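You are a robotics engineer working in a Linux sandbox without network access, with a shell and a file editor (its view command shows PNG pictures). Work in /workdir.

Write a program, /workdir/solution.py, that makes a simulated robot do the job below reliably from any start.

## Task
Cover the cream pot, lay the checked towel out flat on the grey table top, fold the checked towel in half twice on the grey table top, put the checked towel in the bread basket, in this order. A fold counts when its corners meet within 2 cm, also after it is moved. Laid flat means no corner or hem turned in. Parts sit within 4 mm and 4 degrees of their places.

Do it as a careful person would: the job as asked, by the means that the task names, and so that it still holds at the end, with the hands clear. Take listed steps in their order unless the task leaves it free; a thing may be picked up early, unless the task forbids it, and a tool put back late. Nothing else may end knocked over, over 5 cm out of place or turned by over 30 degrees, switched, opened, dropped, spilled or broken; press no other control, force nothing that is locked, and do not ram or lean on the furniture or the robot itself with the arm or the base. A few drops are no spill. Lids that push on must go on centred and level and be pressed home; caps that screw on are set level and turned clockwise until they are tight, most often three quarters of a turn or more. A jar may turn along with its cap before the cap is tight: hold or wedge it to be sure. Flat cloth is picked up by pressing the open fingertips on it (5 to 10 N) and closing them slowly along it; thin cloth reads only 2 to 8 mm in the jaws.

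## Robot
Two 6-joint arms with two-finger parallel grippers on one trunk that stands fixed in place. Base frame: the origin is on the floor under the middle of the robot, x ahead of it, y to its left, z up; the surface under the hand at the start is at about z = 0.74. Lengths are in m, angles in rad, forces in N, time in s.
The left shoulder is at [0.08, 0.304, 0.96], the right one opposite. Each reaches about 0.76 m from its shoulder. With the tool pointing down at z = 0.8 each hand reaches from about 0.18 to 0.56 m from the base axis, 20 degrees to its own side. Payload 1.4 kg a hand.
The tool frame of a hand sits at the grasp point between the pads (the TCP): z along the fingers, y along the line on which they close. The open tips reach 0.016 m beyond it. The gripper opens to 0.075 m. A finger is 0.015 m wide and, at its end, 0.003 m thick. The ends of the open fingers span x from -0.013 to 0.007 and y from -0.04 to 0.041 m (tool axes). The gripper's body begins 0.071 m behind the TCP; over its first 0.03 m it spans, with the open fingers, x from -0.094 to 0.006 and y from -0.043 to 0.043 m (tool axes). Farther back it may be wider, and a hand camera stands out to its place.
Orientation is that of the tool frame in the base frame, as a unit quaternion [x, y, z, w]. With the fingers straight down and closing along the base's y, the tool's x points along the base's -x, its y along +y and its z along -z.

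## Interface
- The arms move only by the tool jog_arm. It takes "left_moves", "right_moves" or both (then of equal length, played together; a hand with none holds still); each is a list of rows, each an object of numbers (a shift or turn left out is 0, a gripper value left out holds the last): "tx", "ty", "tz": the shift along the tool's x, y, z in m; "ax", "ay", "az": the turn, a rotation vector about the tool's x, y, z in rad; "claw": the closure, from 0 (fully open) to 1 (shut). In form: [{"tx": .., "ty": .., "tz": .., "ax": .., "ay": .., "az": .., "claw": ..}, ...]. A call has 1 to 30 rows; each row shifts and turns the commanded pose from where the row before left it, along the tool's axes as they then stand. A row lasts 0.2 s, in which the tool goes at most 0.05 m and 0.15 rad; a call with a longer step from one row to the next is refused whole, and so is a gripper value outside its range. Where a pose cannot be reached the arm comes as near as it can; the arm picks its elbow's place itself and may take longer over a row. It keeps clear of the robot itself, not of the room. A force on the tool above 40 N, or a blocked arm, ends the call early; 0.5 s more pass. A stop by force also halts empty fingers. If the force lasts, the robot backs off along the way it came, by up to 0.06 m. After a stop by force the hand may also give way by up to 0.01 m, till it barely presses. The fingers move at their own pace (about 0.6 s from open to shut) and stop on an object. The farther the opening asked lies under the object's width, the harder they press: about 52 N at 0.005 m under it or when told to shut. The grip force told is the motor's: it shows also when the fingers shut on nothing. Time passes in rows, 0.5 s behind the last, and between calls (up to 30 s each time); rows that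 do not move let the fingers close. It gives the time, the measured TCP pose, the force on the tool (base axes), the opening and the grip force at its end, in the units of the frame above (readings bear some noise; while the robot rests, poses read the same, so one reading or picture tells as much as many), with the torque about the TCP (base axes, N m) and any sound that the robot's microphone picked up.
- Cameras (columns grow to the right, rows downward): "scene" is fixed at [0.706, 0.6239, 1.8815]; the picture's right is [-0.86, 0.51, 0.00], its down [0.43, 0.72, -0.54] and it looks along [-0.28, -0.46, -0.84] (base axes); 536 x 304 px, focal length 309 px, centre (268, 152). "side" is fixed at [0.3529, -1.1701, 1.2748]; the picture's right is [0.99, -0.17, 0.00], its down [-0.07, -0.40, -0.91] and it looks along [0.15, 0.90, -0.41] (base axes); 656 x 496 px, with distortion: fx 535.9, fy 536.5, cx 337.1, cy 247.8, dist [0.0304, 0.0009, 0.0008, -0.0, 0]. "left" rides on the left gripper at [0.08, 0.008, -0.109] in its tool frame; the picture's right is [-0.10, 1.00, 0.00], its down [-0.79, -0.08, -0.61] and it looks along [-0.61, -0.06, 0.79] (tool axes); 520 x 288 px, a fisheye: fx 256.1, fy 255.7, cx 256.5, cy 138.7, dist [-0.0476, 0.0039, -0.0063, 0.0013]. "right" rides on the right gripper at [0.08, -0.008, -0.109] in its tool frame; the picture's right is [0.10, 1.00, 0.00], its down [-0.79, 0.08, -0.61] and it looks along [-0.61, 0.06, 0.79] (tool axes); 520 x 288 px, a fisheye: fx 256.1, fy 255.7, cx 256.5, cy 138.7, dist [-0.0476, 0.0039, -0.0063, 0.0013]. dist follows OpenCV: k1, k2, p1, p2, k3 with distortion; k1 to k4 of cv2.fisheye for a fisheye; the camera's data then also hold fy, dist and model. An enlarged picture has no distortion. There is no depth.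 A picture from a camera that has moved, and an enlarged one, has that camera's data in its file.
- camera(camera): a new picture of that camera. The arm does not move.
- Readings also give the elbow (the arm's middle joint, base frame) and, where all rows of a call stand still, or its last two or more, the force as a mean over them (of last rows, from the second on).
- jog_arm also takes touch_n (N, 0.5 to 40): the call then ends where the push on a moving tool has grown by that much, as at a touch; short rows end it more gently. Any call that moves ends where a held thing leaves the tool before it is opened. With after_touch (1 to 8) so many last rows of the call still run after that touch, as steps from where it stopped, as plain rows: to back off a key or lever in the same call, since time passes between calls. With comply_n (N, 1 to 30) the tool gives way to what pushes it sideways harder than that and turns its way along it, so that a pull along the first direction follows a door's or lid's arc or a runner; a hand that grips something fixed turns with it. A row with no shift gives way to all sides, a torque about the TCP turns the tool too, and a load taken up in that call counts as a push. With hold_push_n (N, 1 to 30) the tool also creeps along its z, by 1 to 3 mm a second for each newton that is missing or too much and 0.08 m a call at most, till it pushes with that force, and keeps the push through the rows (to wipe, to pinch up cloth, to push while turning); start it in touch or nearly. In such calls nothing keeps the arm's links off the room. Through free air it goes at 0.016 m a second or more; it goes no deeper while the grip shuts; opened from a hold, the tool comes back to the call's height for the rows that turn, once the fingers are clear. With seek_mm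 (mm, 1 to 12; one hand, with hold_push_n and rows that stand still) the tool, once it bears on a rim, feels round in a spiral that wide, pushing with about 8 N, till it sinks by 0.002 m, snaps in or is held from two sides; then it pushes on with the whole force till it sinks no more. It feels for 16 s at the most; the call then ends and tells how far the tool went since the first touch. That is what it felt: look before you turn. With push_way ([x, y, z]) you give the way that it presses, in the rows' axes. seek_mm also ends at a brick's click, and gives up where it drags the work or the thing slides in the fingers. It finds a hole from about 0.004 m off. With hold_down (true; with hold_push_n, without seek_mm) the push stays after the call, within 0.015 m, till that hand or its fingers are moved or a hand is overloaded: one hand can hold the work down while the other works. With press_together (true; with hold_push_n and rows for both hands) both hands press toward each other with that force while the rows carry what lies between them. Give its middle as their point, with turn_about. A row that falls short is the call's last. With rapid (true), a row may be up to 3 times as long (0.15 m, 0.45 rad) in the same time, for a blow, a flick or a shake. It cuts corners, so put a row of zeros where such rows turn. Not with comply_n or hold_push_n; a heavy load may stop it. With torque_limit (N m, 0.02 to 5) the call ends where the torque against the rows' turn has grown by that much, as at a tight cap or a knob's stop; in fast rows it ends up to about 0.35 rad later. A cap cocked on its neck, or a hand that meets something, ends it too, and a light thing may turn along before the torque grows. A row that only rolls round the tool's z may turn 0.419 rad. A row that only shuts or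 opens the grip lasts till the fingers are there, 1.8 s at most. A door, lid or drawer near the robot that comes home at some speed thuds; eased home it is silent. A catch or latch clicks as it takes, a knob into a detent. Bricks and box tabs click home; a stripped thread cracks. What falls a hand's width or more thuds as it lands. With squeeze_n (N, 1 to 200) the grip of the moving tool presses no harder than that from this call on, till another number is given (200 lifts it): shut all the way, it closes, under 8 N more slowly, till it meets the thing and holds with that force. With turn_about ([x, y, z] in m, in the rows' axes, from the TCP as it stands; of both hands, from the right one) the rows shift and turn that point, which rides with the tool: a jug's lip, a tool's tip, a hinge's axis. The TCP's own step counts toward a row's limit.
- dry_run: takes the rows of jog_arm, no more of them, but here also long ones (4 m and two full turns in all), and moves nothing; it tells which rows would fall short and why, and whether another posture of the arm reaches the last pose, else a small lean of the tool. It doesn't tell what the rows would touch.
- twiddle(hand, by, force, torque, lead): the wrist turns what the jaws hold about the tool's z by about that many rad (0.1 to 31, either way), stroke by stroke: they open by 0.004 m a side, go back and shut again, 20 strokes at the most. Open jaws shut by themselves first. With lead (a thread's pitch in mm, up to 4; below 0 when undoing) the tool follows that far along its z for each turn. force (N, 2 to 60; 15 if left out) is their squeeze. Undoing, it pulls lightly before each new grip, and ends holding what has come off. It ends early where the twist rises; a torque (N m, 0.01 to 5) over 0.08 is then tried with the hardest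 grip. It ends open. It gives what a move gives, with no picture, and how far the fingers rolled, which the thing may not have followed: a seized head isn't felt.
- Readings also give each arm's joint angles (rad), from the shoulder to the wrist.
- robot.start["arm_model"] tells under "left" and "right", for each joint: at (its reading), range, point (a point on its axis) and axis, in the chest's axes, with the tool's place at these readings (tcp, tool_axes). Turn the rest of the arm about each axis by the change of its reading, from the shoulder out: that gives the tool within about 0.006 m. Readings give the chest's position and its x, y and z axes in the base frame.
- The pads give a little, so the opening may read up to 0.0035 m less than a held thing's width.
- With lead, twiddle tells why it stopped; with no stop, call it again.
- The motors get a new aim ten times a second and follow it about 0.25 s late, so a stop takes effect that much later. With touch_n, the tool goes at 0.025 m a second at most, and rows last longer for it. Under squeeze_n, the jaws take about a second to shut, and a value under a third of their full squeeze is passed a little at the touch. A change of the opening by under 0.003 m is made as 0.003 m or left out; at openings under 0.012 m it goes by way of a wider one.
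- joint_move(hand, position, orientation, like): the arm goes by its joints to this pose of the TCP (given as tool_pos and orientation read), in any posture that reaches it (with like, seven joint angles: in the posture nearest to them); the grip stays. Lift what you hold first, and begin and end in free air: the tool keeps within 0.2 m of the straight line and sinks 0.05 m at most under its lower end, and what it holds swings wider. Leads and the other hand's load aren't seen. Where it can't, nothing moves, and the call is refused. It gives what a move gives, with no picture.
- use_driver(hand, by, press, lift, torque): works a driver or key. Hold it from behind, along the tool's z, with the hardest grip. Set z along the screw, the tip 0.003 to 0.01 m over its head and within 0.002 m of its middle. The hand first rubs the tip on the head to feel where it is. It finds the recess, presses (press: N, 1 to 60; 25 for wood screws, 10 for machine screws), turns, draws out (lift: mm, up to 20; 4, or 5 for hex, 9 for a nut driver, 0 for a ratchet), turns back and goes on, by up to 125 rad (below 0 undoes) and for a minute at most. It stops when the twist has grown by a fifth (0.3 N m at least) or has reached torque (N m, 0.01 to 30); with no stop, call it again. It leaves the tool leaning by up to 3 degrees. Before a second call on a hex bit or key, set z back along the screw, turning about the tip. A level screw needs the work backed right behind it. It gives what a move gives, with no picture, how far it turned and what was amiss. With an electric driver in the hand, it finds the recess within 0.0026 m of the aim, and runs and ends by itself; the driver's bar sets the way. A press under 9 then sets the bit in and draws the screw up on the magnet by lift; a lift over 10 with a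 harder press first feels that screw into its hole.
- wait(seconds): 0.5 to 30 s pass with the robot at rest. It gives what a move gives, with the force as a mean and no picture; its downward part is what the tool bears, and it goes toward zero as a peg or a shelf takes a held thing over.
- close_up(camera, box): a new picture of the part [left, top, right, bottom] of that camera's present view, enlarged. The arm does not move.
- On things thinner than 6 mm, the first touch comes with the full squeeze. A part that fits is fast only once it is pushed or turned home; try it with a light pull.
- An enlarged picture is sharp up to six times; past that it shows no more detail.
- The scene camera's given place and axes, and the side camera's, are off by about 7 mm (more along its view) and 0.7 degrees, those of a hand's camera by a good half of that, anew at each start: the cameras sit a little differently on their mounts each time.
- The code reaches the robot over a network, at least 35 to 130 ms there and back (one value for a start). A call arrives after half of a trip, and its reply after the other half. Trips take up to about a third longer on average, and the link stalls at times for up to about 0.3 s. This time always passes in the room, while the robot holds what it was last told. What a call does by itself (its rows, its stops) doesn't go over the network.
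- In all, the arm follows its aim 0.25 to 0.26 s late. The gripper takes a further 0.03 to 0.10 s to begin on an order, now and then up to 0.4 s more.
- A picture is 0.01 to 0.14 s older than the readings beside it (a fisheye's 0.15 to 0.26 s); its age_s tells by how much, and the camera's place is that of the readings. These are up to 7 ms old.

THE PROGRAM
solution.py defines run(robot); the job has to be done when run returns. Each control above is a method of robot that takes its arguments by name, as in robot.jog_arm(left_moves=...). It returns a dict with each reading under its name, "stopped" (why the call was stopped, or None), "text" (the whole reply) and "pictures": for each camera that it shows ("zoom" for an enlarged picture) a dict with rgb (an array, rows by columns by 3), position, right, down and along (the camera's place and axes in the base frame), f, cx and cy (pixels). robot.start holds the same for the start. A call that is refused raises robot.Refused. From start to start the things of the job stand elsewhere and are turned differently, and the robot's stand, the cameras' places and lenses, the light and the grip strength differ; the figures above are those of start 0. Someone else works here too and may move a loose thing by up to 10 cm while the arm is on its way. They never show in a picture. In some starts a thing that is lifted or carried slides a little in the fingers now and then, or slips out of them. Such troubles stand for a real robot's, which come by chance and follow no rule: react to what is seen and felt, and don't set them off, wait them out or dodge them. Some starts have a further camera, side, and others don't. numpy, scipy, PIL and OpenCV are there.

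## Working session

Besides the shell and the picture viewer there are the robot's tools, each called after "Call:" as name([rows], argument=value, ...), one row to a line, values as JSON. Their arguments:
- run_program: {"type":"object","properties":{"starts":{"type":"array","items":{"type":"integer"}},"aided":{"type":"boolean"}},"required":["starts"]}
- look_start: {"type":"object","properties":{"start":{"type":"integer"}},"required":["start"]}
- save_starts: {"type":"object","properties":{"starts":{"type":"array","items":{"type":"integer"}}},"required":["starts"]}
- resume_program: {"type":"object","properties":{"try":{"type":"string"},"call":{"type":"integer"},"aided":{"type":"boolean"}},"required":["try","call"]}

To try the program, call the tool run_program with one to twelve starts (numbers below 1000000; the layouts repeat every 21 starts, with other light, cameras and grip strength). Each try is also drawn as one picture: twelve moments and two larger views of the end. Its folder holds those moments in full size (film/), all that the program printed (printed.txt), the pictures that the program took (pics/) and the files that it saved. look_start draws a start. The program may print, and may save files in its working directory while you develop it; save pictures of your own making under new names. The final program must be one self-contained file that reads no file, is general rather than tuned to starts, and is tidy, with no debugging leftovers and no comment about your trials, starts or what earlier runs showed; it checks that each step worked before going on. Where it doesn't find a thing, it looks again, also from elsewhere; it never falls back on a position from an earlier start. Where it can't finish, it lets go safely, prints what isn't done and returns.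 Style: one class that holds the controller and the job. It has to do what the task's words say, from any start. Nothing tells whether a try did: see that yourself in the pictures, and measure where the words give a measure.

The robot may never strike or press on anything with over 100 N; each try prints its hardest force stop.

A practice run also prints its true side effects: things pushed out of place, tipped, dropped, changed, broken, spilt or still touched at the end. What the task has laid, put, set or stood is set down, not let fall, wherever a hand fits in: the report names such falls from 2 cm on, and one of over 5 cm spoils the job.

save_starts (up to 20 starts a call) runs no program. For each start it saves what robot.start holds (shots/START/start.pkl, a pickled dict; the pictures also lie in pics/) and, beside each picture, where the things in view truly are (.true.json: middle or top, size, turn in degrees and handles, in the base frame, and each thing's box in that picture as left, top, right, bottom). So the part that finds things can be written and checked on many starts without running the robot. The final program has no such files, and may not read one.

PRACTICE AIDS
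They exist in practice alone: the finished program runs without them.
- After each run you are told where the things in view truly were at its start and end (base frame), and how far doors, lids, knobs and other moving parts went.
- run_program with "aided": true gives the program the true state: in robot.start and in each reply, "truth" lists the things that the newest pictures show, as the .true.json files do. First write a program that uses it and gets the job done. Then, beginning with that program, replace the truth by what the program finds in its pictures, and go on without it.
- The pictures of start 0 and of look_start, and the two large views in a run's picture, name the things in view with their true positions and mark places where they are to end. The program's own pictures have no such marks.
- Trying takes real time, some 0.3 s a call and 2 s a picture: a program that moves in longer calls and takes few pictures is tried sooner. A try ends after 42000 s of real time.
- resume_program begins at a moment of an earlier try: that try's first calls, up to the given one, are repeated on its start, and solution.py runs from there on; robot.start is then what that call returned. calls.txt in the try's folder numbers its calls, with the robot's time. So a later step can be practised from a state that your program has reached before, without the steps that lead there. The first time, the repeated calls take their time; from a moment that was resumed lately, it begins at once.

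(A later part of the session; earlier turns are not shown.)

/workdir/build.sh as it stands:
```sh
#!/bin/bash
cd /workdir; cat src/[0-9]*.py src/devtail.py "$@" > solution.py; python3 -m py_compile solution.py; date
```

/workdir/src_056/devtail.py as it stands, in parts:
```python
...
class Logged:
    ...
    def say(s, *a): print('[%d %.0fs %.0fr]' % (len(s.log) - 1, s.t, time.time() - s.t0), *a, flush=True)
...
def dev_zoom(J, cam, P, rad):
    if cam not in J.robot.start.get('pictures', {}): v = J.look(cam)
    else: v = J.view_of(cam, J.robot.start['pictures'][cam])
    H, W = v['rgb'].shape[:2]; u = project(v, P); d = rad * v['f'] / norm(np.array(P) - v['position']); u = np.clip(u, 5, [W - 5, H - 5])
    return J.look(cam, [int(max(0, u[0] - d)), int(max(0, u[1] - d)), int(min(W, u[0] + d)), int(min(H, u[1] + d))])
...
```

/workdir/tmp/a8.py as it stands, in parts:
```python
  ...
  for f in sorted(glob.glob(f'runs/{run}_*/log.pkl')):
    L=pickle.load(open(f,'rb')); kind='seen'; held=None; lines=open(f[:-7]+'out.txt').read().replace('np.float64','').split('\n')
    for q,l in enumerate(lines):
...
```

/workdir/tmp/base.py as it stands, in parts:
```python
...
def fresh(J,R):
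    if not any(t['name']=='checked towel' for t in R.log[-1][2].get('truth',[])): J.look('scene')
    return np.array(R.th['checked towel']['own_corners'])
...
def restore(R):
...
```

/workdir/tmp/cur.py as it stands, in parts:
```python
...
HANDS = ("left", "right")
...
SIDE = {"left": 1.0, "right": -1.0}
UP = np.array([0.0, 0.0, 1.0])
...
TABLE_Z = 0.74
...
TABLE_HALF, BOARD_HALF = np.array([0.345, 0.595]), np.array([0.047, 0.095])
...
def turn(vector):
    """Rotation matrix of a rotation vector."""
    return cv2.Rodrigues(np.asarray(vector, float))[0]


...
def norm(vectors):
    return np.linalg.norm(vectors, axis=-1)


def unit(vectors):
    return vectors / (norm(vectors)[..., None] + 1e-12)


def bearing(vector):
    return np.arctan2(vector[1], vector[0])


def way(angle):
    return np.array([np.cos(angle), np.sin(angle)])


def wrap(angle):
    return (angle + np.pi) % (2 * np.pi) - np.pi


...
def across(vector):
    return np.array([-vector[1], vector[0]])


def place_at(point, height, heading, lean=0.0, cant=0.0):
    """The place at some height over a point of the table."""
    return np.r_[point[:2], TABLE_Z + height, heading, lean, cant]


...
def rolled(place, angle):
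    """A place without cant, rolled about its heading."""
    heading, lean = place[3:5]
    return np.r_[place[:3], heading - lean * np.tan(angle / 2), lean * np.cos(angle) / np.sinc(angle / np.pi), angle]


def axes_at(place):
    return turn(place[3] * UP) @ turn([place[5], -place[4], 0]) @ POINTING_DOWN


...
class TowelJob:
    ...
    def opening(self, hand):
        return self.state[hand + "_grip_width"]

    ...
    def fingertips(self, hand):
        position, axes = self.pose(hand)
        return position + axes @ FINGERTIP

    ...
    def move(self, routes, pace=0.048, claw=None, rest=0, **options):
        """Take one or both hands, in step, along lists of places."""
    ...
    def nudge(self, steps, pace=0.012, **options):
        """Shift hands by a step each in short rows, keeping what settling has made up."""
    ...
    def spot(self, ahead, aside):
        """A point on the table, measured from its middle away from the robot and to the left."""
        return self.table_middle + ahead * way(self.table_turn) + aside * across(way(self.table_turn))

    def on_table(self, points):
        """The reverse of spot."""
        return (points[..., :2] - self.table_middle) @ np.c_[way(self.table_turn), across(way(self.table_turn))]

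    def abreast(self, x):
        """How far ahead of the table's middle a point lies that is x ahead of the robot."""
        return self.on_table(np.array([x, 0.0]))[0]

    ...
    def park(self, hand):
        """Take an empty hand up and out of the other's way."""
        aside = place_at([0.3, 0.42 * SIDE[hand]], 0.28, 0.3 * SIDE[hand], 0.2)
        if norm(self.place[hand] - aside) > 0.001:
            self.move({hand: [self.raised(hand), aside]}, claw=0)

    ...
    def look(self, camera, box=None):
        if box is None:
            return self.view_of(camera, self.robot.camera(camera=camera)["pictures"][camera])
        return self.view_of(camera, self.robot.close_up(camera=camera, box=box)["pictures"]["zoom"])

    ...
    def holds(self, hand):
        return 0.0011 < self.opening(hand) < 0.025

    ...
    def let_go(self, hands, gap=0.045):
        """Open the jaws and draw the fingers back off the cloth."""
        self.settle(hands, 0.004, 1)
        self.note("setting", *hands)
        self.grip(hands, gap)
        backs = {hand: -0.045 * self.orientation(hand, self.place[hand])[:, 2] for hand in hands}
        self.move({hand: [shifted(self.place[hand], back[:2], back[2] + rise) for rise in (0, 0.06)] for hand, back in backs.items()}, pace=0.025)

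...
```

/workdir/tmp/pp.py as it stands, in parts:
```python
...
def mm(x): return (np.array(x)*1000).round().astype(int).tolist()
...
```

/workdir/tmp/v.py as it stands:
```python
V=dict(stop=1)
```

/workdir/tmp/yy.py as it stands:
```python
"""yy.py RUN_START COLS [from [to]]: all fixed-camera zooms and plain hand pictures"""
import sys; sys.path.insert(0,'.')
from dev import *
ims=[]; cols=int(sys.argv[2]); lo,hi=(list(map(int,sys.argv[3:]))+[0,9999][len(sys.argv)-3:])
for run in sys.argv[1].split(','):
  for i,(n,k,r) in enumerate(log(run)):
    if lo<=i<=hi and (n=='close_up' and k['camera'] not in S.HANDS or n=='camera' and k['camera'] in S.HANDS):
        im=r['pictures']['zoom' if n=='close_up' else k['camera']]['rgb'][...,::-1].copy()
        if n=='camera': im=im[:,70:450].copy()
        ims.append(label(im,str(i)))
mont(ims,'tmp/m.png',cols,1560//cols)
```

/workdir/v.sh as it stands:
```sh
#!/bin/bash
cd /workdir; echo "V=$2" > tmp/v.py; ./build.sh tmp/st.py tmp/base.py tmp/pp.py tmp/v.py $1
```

View /workdir/tmp/m.png

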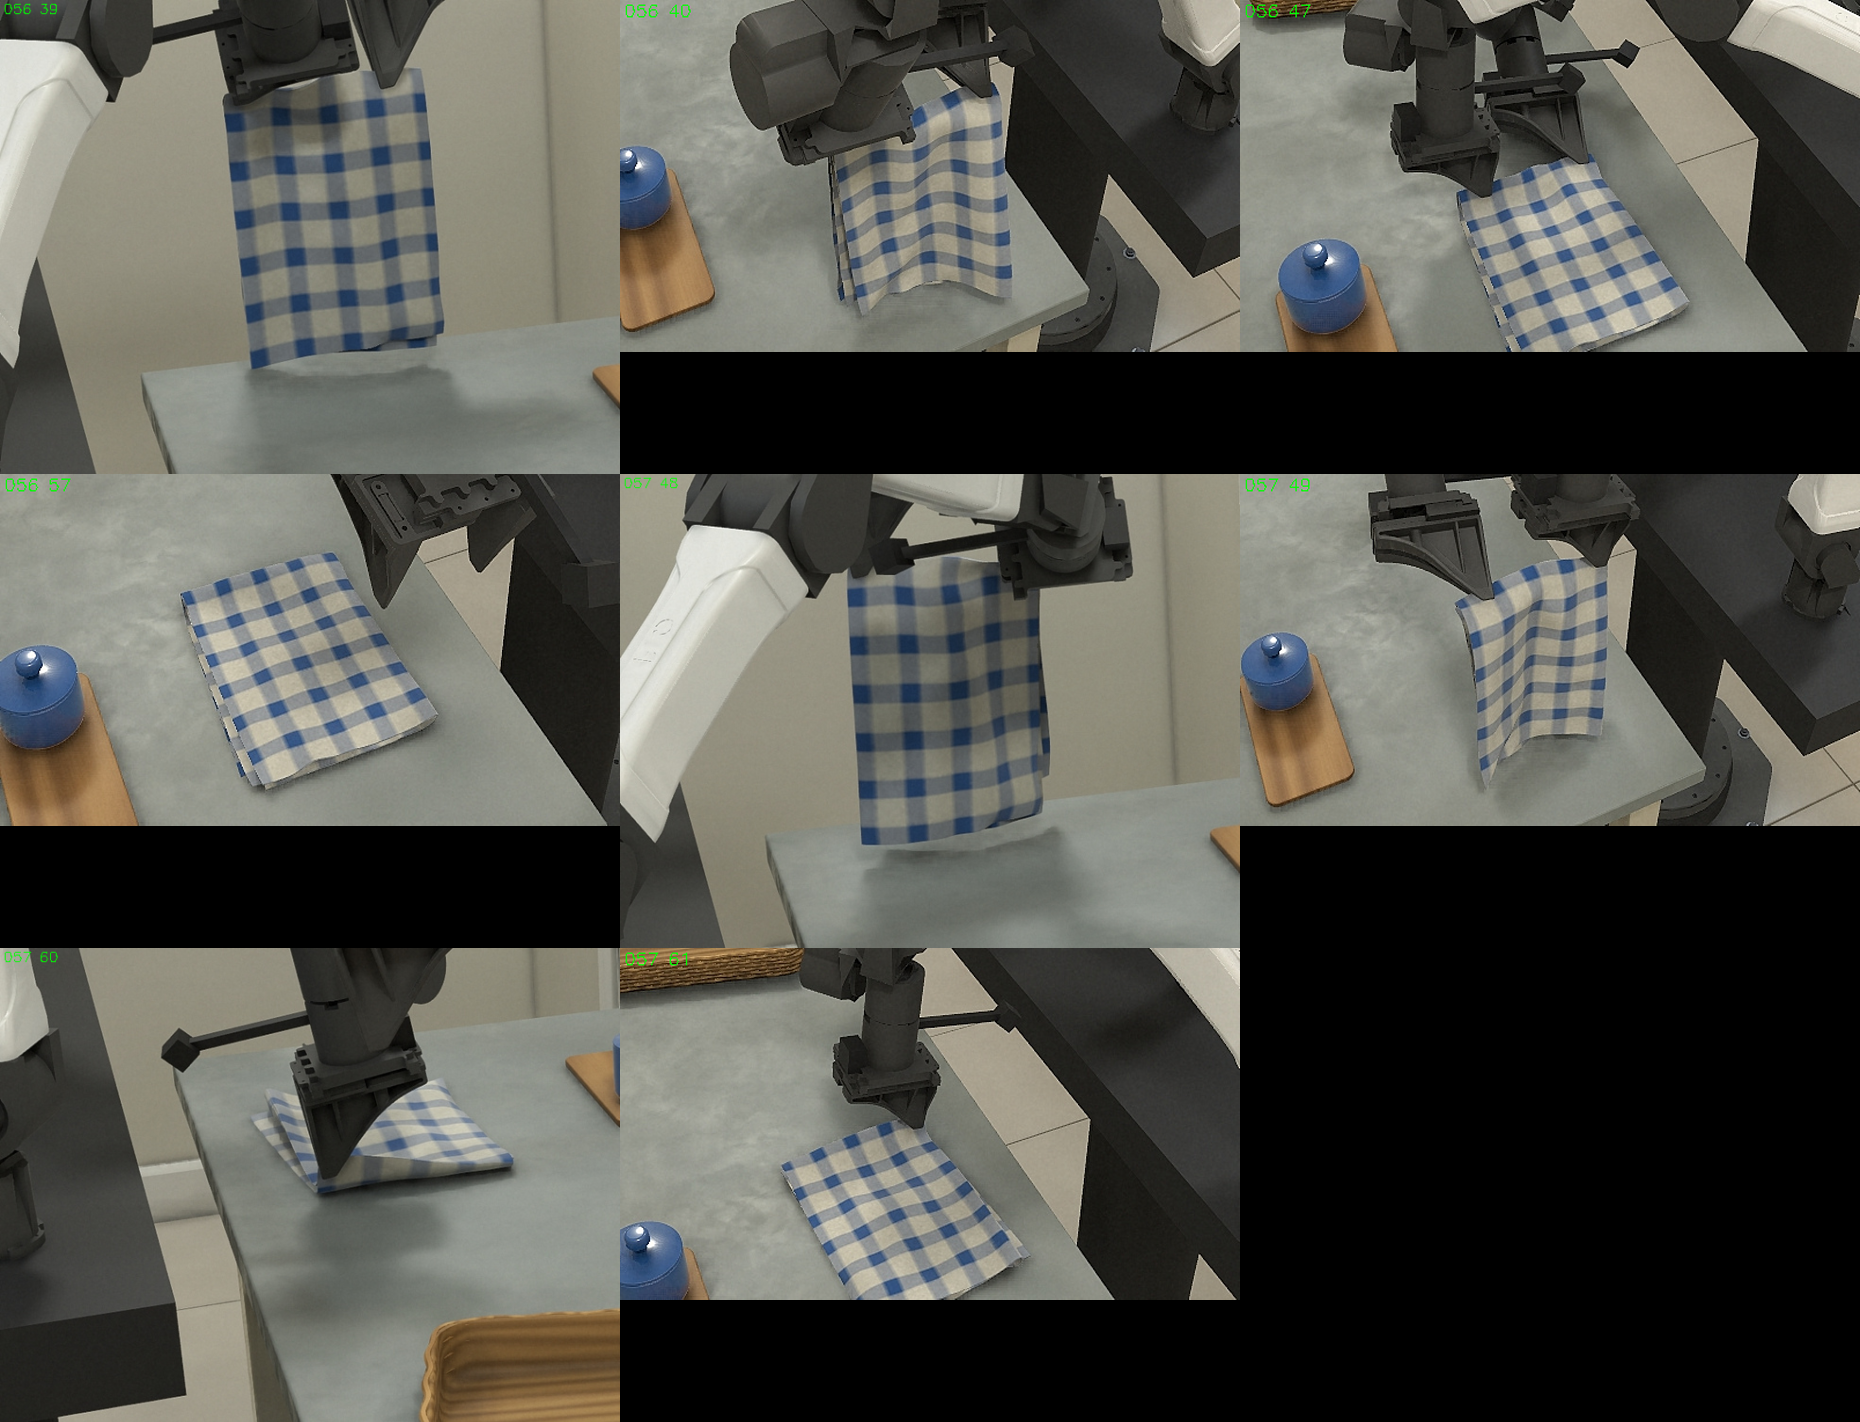

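```bash
cd /workdir; export OMP_NUM_THREADS=1; cat tmp/state.py | head -20; python3 tmp/state.py 034_start106 034_start118 034_start119 034_start107 049_start106 053_start106 056_start106 057_start106; cat > tmp/r1.py <<'E'
def rel(J,R,tag,zoom=True):
    P=np.mean([J.fingertips(h) for h in HANDS if J.holds(h)],0); P[2]=(P[2]+.74)/2
    if zoom: dev_zoom(J,'scene',P+[0,.1*(P[2]<.8),0],.17)
    else: J.look('scene')
    C=fresh(J,R); d=J.fingertips('left')-J.fingertips('right')
    R.say(tag,mm(C-C.mean(0)),'max',round(1000*max(norm((a-b)[:2]) for a in C for b in C)),'mean',mm(C.mean(0)-J.fingertips(FAR)),'apart',round(1000*norm(d)),'Fx',[J.state[h+'_force'][0] for h in HANDS],[round(J.opening(h)*1000,1) for h in HANDS])
GENTLE=((.28,.245),(.28,.228),(.22,.203),(.16,.152),(.07,.058),(.04,.022))
STEEP=((.28,.24),(.28,.21),(.21,.185),(.15,.135),(.07,.055),(.04,.022))
RAPID=((.28,.265),(.21,.23),(.12,.16),(.06,.085),(.04,.025))
def experiment(R):
    global FAR
    J,s=restore(R); J.note=lambda *a:None; A=V['seq']=='A'; FAR,NEAR=('left','right') if A else ('right','left')
    J.place[NEAR]=rolled(np.r_[J.fingertips(NEAR),0,.14,0],1.1 if A else -1.15); J.place[FAR]=np.r_[J.fingertips(FAR),0,.1 if A else .2,0]
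    base=norm(J.fingertips('left')-J.fingertips('right')); R.say('base',base); first=True
    for v in V['vs']:
        R.say('==',v); apart=base+v.get('taut',.004); ramp={'g':GENTLE,'s':STEEP,'r':RAPID}[v.get('ramp','g')]
        cants=v.get('cants',{FAR:(-.4,.1),NEAR:(.85,1.15)} if A else {FAR:(1.2,1.2),NEAR:(.05,.05)}); lean={FAR:v.get('fl',.25),NEAR:v.get('nl',.15)}
        def pl(h,back,z,c): return rolled(place_at([.378+apart/2*(1 if h==FAR else -1),-.02+back+v.get('y',0)],z,0,lean[h]),c)
        cs={h:[pl(h,b,z,np.interp(z,[.03,.21],cants[h][::-1])) for b,z in ramp] for h in HANDS}
        try:
            if first: J.move({h:[pl(h,.02,.24,-.58*SIDE[h])] for h in HANDS},pace=.03); first=False
            else: J.move({h:[pl(h,.16,.2,cants[h][0])] for h in HANDS},pace=.04)
            J.move({h:c[:1] for h,c in cs.items()},pace=.04,rest=4); rel(J,R,'hang')
            if ramp is RAPID: J.move({h:c[1:] for h,c in cs.items()},pace=.148,rest=1,rapid=True)
            else: J.move({h:c[1:] for h,c in cs.items()},pace=v.get('pace',.025),rest=1)
            J.nudge(dict.fromkeys(HANDS,np.array([0,-.04,-.01])),.01); rel(J,R,'drawn')
        except RuntimeError as e:
            R.say('FAILED',e)
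            for h in HANDS: J.place[h]=np.r_[J.fingertips(h),cs[h][0][3:]]
E
./v.sh tmp/r1.py "dict(seq='B',vs=[dict(fl=.3),dict(fl=.3,ramp='r'),dict(fl=.3,taut=.012),dict(fl=.3,taut=.012,ramp='s'),dict(fl=.15,taut=.012,ramp='r'),dict(fl=.3,nl=.05,taut=.008,cants=dict(right=(1.1,1.2),left=(-.15,.05)))])"
```

```text
"""state.py RUN_START... -> tmp/st.py with the job's state for resumes (keyed by layout)"""
import sys; sys.path.insert(0,'.')
from dev import *
import base64,zlib
out={}
for run in sys.argv[1:]:
    L=log(run); res=os.path.exists(f'runs/{run}/start.pkl')
    if not os.path.exists(f'runs/{run}/job.pkl'): J,V,L=scene_job(run)
    st=dict(pickle.load(open(f'runs/{run}/start.pkl','rb')) if res else L[0][2]); st['pictures']={c:{**p,'rgb':p['rgb'].shape} for c,p in st['pictures'].items()}; st.pop('truth',None); st.pop('text',None)
    f=f'runs/{run}/job.pkl'
    keys='joint_error base_error mount table_middle table_turn pot lid basket basket_edge board_edge centre'.split()
    d=pickle.load(open(f,'rb')) if os.path.exists(f) else {k:getattr(J,k) for k in keys}
    if not os.path.exists(f):
        import re; txt=open(f'runs/{run}/out.txt').read(); num=lambda k:np.array(re.findall(r'r\] '+k+r' \[([^\]]*)\]',txt)[-1].split(),float)
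        t=num('table'); d.update(table_middle=t[:2],table_turn=t[2],basket=num('basket'))
    out[run]=(st,d,[(r['time_s'],list(r['left_tool_pos'])) for n,k,r in L if 'left_tool_pos' in r])
open('tmp/st.py','w').write('import base64,zlib\nSTATES=pickle.loads(zlib.decompress(base64.b64decode(%r)))\n'%base64.b64encode(zlib.compress(pickle.dumps(out))))
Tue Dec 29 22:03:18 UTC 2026
```

Call:
resume_program(try="057_start106", call=263, aided=true)

```text
start 106: the program ran to its end; ended at 436 s after 38 calls; force stops 0; side effects: br towel is still touched; picture: runs/058_start106/film.png
truly, at the start (base frame, m): sour cream lid middle [0.595, 0.196, 0.767], turned -108.0 degrees; checked towel middle [0.429, 0.197, 0.764], its own corners [[0.343, 0.136, 0.75], [0.361, 0.273, 0.742], [0.41, 0.223, 0.783], [0.452, 0.095, 0.771]], 20% lying open; grey table top top [0.585, -0.225, 0.74], turned -90.0 degrees; basket top [0.451, -0.518, 0.745], turned -104.0 degrees; sour cream pot middle [0.634, 0.08, 0.775], turned -90.0 degrees; serving board middle [0.635, 0.13, 0.744], turned -90.0 degrees
truly, at the end (base frame, m): sour cream lid middle [0.634, 0.078, 0.814], turned -118.0 degrees; checked towel middle [0.389, 0.091, 0.745], its own corners [[0.454, 0.213, 0.742], [0.449, 0.22, 0.743], [0.466, 0.212, 0.749], [0.448, 0.202, 0.741]], 26% lying open; grey table top top [0.585, -0.225, 0.74], turned -90.0 degrees; basket top [0.451, -0.518, 0.745], turned -104.0 degrees; sour cream pot middle [0.635, 0.08, 0.775], turned -90.0 degrees; serving board middle [0.635, 0.13, 0.744], turned -90.0 degrees; steamer leaflet middle [0.864, 0.01, 0.883], turned -90.0 degrees
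```

```bash
cd /workdir; cut -c1-250 runs/058_start106/out.txt | sed 's/np.float64//g; s/array//g'; python3 tmp/yy.py 058_start106 4
```

```text
[2 381s 10r] restored 057_start106
[2 381s 10r] base 0.12450596880958813
[2 381s 10r] == {'fl': 0.3}
[5 386s 57r] hang [[-5, -5, -6], [-5, 2, -5], [15, 12, 13], [-7, -9, -2]] max 30 mean [27, 37, -222] apart 124 Fx [0.0, -3.4] [3.9, 2.7]
[8 392s 113r] drawn [[-1, 0, 1], [-10, 10, 0], [12, 2, 2], [-1, -13, -3]] max 25 mean [15, 224, -12] apart 127 Fx [-0.3, -0.5] [3.9, 2.7]
[8 392s 113r] == {'fl': 0.3, 'ramp': 'r'}
[11 396s 155r] hang [[-2, -3, -7], [-5, -2, -7], [16, 15, 16], [-9, -11, -3]] max 35 mean [38, 48, -218] apart 125 Fx [-0.1, -3.5] [3.9, 2.7]
[14 399s 189r] drawn [[-2, 1, 0], [-5, 7, 1], [16, -4, 3], [-10, -5, -3]] max 26 mean [12, 219, -19] apart 127 Fx [-1.0, 0.3] [3.9, 2.7]
[14 399s 189r] == {'fl': 0.3, 'taut': 0.012}
[17 403s 229r] hang [[-1, 0, -6], [-6, -1, -6], [13, 14, 16], [-5, -14, -2]] max 33 mean [41, 42, -217] apart 131 Fx [0.8, -3.7] [3.9, 2.7]
[20 409s 300r] drawn [[0, 0, 0], [-8, 9, 0], [13, 0, 3], [-4, -10, -3]] max 23 mean [13, 226, -13] apart 128 Fx [-0.2, 0.1] [3.9, 2.7]
[20 409s 300r] == {'fl': 0.3, 'taut': 0.012, 'ramp': 's'}
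[23 413s 350r] hang [[-1, 0, -6], [-6, 1, -6], [14, 13, 15], [-6, -13, -3]] max 33 mean [36, 47, -218] apart 131 Fx [0.2, -3.8] [3.9, 2.7]
[26 418s 412r] drawn [[0, 2, -1], [-8, 10, -1], [8, 2, 5], [0, -13, -3]] max 24 mean [12, 226, -13] apart 130 Fx [-0.1, 0.1] [3.9, 2.7]
[26 418s 412r] == {'fl': 0.15, 'taut': 0.012, 'ramp': 'r'}
[29 423s 459r] hang [[2, -1, -5], [-4, -2, -7], [11, 20, 17], [-9, -16, -4]] max 41 mean [32, 54, -217] apart 132 Fx [-0.4, -4.2] [3.9, 2.7]
[32 426s 497r] drawn [[-1, 3, -1], [-7, 8, 0], [15, -5, 3], [-7, -7, -3]] max 26 mean [9, 223, -17] apart 131 Fx [1.1, -2.6] [3.9, 2.7]
[32 426s 497r] == {'fl': 0.3, 'nl': 0.05, 'taut': 0.008, 'cants': {'right': (1.1, 1.2), 'left': (-0.15, 0.05)}}
[35 430s 543r] hang [[0, -1, -6], [-7, 2, -8], [11, 16, 15], [-5, -17, -3]] max 36 mean [44, 43, -217] apart 133 Fx [0.9, -4.4] [3.9, 2.7]
[38 436s 605r] drawn [[-1, 1, -2], [-5, 8, -1], [12, 0, 5], [-7, -10, -3]] max 21 mean [12, 227, -12] apart 130 Fx [-0.4, -1.1] [3.9, 2.7]
[38 436s 605r] end
```

View /workdir/tmp/m.png

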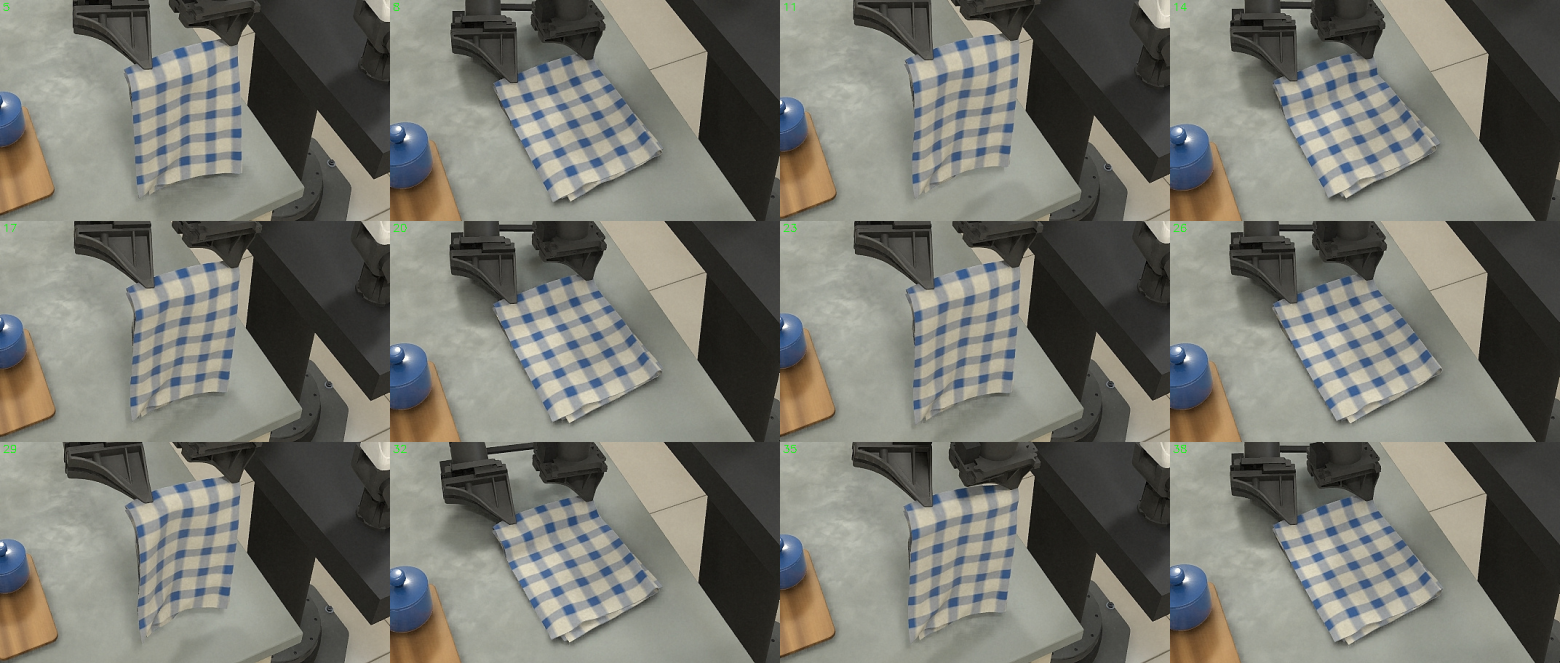

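```bash
cd /workdir; export OMP_NUM_THREADS=1
sed -n '/def fold_across/,/def checked/p' src_054/50_fold.py; cat > tmp/r2.py <<'E'
def turned(place, spin):
    axes = turn(spin) @ axes_at(place)
    tilt = unit(np.cross(-UP, axes[:, 2])) * np.arccos(np.clip(-axes[2, 2], -1, 1))
    heading = place[3] + wrap(bearing(turn(-tilt) @ -axes[:, 0]) - place[3])
    cant, back = tilt[:2] @ np.c_[way(heading), across(way(heading))]
    return np.r_[place[:3], heading, -back, cant]
def rel(J,R,tag,cams=('scene',)):
    P=J.fingertips('left'); P[2]=(P[2]+.74)/2
    for cam in cams: dev_zoom(J,cam,P+[0,.1*(P[2]<.8),0],.19)
    C=fresh(J,R)
    R.say(tag,mm(C-C.mean(0)),'max',round(1000*max(norm((a-b)[:2]) for a in C for b in C)),'mean',mm(C.mean(0)-J.fingertips('left')),[round(J.opening(h)*1000,1) for h in HANDS])
def comb(J,v):
    skew,lean=v.get('skew',.45),v.get('lean',.15); travel=max(.3,TABLE_HALF[1]-J.on_table(np.array([.4,.08]))[1]); edge=max(-.22,J.abreast(.3))
    slope=min(np.tan(skew),(-.07-edge)/travel)
    steps=((-.06,.27,0),(-.06,.1,0),(.02,.08,.3),(.14,.04,.85),(travel,.022,1))
    return [place_at(J.spot(edge+slope*max(i,0),TABLE_HALF[1]-i),z,J.table_turn+s*(np.arctan(slope)-skew),lean+(1-s)*skew,v.get('cant',.6)*s) for i,z,s in steps]
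def experiment(R):
    J,s=restore(R); J.note=lambda *a:None
    J.place['right']=rolled(np.r_[J.fingertips('right'),0,.14,0],1.1); J.place['left']=np.r_[J.fingertips('left'),0,.1,0]
    apart=norm(J.fingertips('left')-J.fingertips('right'))+.004; far=J.place['left'][:2]; tilt=.42
    def pair(z,t,y=0):
        tip=np.r_[far[0]-.06*t,y,TABLE_Z+z]; spin=np.array([0,-t,0])
        return {'left':turned(rolled(np.r_[tip,0,.2,0],-.45),spin),'right':turned(rolled(np.r_[tip+turn(spin)@[-apart,0,0],0,.14,0],.7),spin)}
    a,b=pair(.24,0),pair(.29,tilt,.05)
    J.move({h:[a[h],b[h]] for h in HANDS},pace=.03,rest=2); rel(J,R,'tilted',('side','scene'))
    J.let_go(['right'],.03); J.park('right'); rel(J,R,'alone',('side','scene'))
    for k,v in enumerate(V['vs']):
        R.say('==',v); c=comb(J,v)
        if k: J.move({'left':[np.r_[J.place['left'][:2]+[-.04,.12],c[0][2:]]]},pace=.035)
        J.move({'left':c[:1]},pace=.035,rest=3); rel(J,R,'hang')
        J.move({'left':c[1:]},pace=v.get('pace',.022),rest=1); rel(J,R,'drawn')
E
./v.sh tmp/r2.py "dict(vs=[dict(),dict(cant=.3),dict(lean=.25,pace=.03)])"
```

```text
    def fold_across(self, towel):
        """Lift the strip by its middle and draw both ends up over the table's left edge, which keeps them from turning under.

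        Held at the open hems, the cloth hangs and trails askew. Returns the packet.
        """
        self.take_ridge(towel)
        skew, lean = 0.48, self.place["left"][4]
        travel = max(0.3, TABLE_HALF[1] - self.on_table(np.array([0.4, 0.08]))[1])
        edge = max(-0.22, self.abreast(0.3))
        slope = min(np.tan(skew), (-0.07 - edge) / travel)
        steps = ((-0.06, 0.27, 0), (-0.06, 0.1, 0), (0.02, 0.08, 0.3), (0.14, 0.04, 0.85), (travel, 0.022, 1))
        course = [place_at(self.spot(edge + slope * max(inward, 0), TABLE_HALF[1] - inward), height,
                           self.table_turn + share * (np.arctan(slope) - skew), lean + (1 - share) * skew, 0.6 * share) for inward, height, share in steps]
        self.move({"left": [np.r_[self.place["left"][:2], course[0][2:]]]}, pace=0.03)
        self.trail({"left": course})
        return self.checked(self.overlook(TABLE_HALF[1] - travel + 0.08), TOWEL_LONG / 2, TOWEL_SHORT / 2)

    def checked(self, towel, long, short):
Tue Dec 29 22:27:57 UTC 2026
```

Call:
resume_program(try="056_start106", call=254, aided=true)

```text
start 106: the program ran to its end; ended at 414 s after 24 calls; force stops 0; side effects: br towel is still touched; picture: runs/059_start106/film.png
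truly, at the start (base frame, m): sour cream lid middle [0.595, 0.196, 0.767], turned -108.0 degrees; checked towel middle [0.429, 0.197, 0.764], its own corners [[0.343, 0.136, 0.75], [0.361, 0.273, 0.742], [0.41, 0.223, 0.783], [0.452, 0.095, 0.771]], 20% lying open; grey table top top [0.585, -0.225, 0.74], turned -90.0 degrees; basket top [0.451, -0.518, 0.745], turned -104.0 degrees; sour cream pot middle [0.634, 0.08, 0.775], turned -90.0 degrees; serving board middle [0.635, 0.13, 0.744], turned -90.0 degrees
truly, at the end (base frame, m): sour cream lid middle [0.634, 0.078, 0.814], turned -118.0 degrees; checked towel middle [0.468, 0.178, 0.745], its own corners [[0.558, 0.288, 0.746], [0.55, 0.29, 0.745], [0.555, 0.286, 0.751], [0.548, 0.28, 0.741]], 25% lying open; grey table top top [0.585, -0.225, 0.74], turned -90.0 degrees; basket top [0.451, -0.518, 0.745], turned -104.0 degrees; sour cream pot middle [0.635, 0.08, 0.775], turned -90.0 degrees; serving board middle [0.635, 0.13, 0.744], turned -90.0 degrees; bread basket middle [0.451, -0.518, 0.762], turned -104.0 degrees; steamer leaflet middle [0.864, 0.01, 0.883], turned -90.0 degrees
```

```bash
cd /workdir; cut -c1-250 runs/059_start106/out.txt | sed 's/np.float64//g; s/array//g'; python3 tmp/yy.py 059_start106 4
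```

```text
[2 374s 12r] restored 056_start106
[5 377s 54r] tilted [[6, 0, 0], [-5, -5, -7], [-2, 11, 0], [0, -5, 8]] max 16 mean [92, 30, -201] [3.6, 4.2]
[10 383s 97r] alone [[3, 4, 1], [1, -4, -6], [-10, 13, -1], [7, -12, 7]] max 30 mean [64, 51, -204] [3.6, 74.7]
[10 383s 97r] == {}
[12 387s 133r] hang [[3, 2, -1], [-1, -4, -5], [1, 16, 5], [-4, -14, 2]] max 30 mean [96, 41, -197] [3.3, 74.7]
[14 393s 216r] drawn [[4, 2, -1], [-5, 3, -1], [0, 2, 5], [2, -6, -4]] max 11 mean [43, 216, -12] [3.0, 74.7]
[14 393s 216r] == {'cant': 0.3}
[17 398s 275r] hang [[3, -7, -2], [8, 8, -5], [21, 15, 6], [-31, -15, 2]] max 60 mean [76, -62, -198] [3.0, 74.7]
[19 404s 350r] drawn [[13, 3, -1], [3, 4, -1], [8, 3, 5], [-24, -9, -4]] max 39 mean [27, 216, -25] [3.0, 74.7]
[19 404s 350r] == {'lean': 0.25, 'pace': 0.03}
[22 410s 410r] hang [[-2, 9, -3], [-4, 4, -7], [-2, 32, 11], [7, -47, 0]] max 80 mean [96, 41, -194] [3.0, 74.7]
[24 414s 465r] drawn [[5, 2, 0], [-3, 4, -1], [2, 0, 5], [-5, -6, -5]] max 13 mean [51, 216, -22] [3.0, 74.7]
[24 414s 465r] end
```

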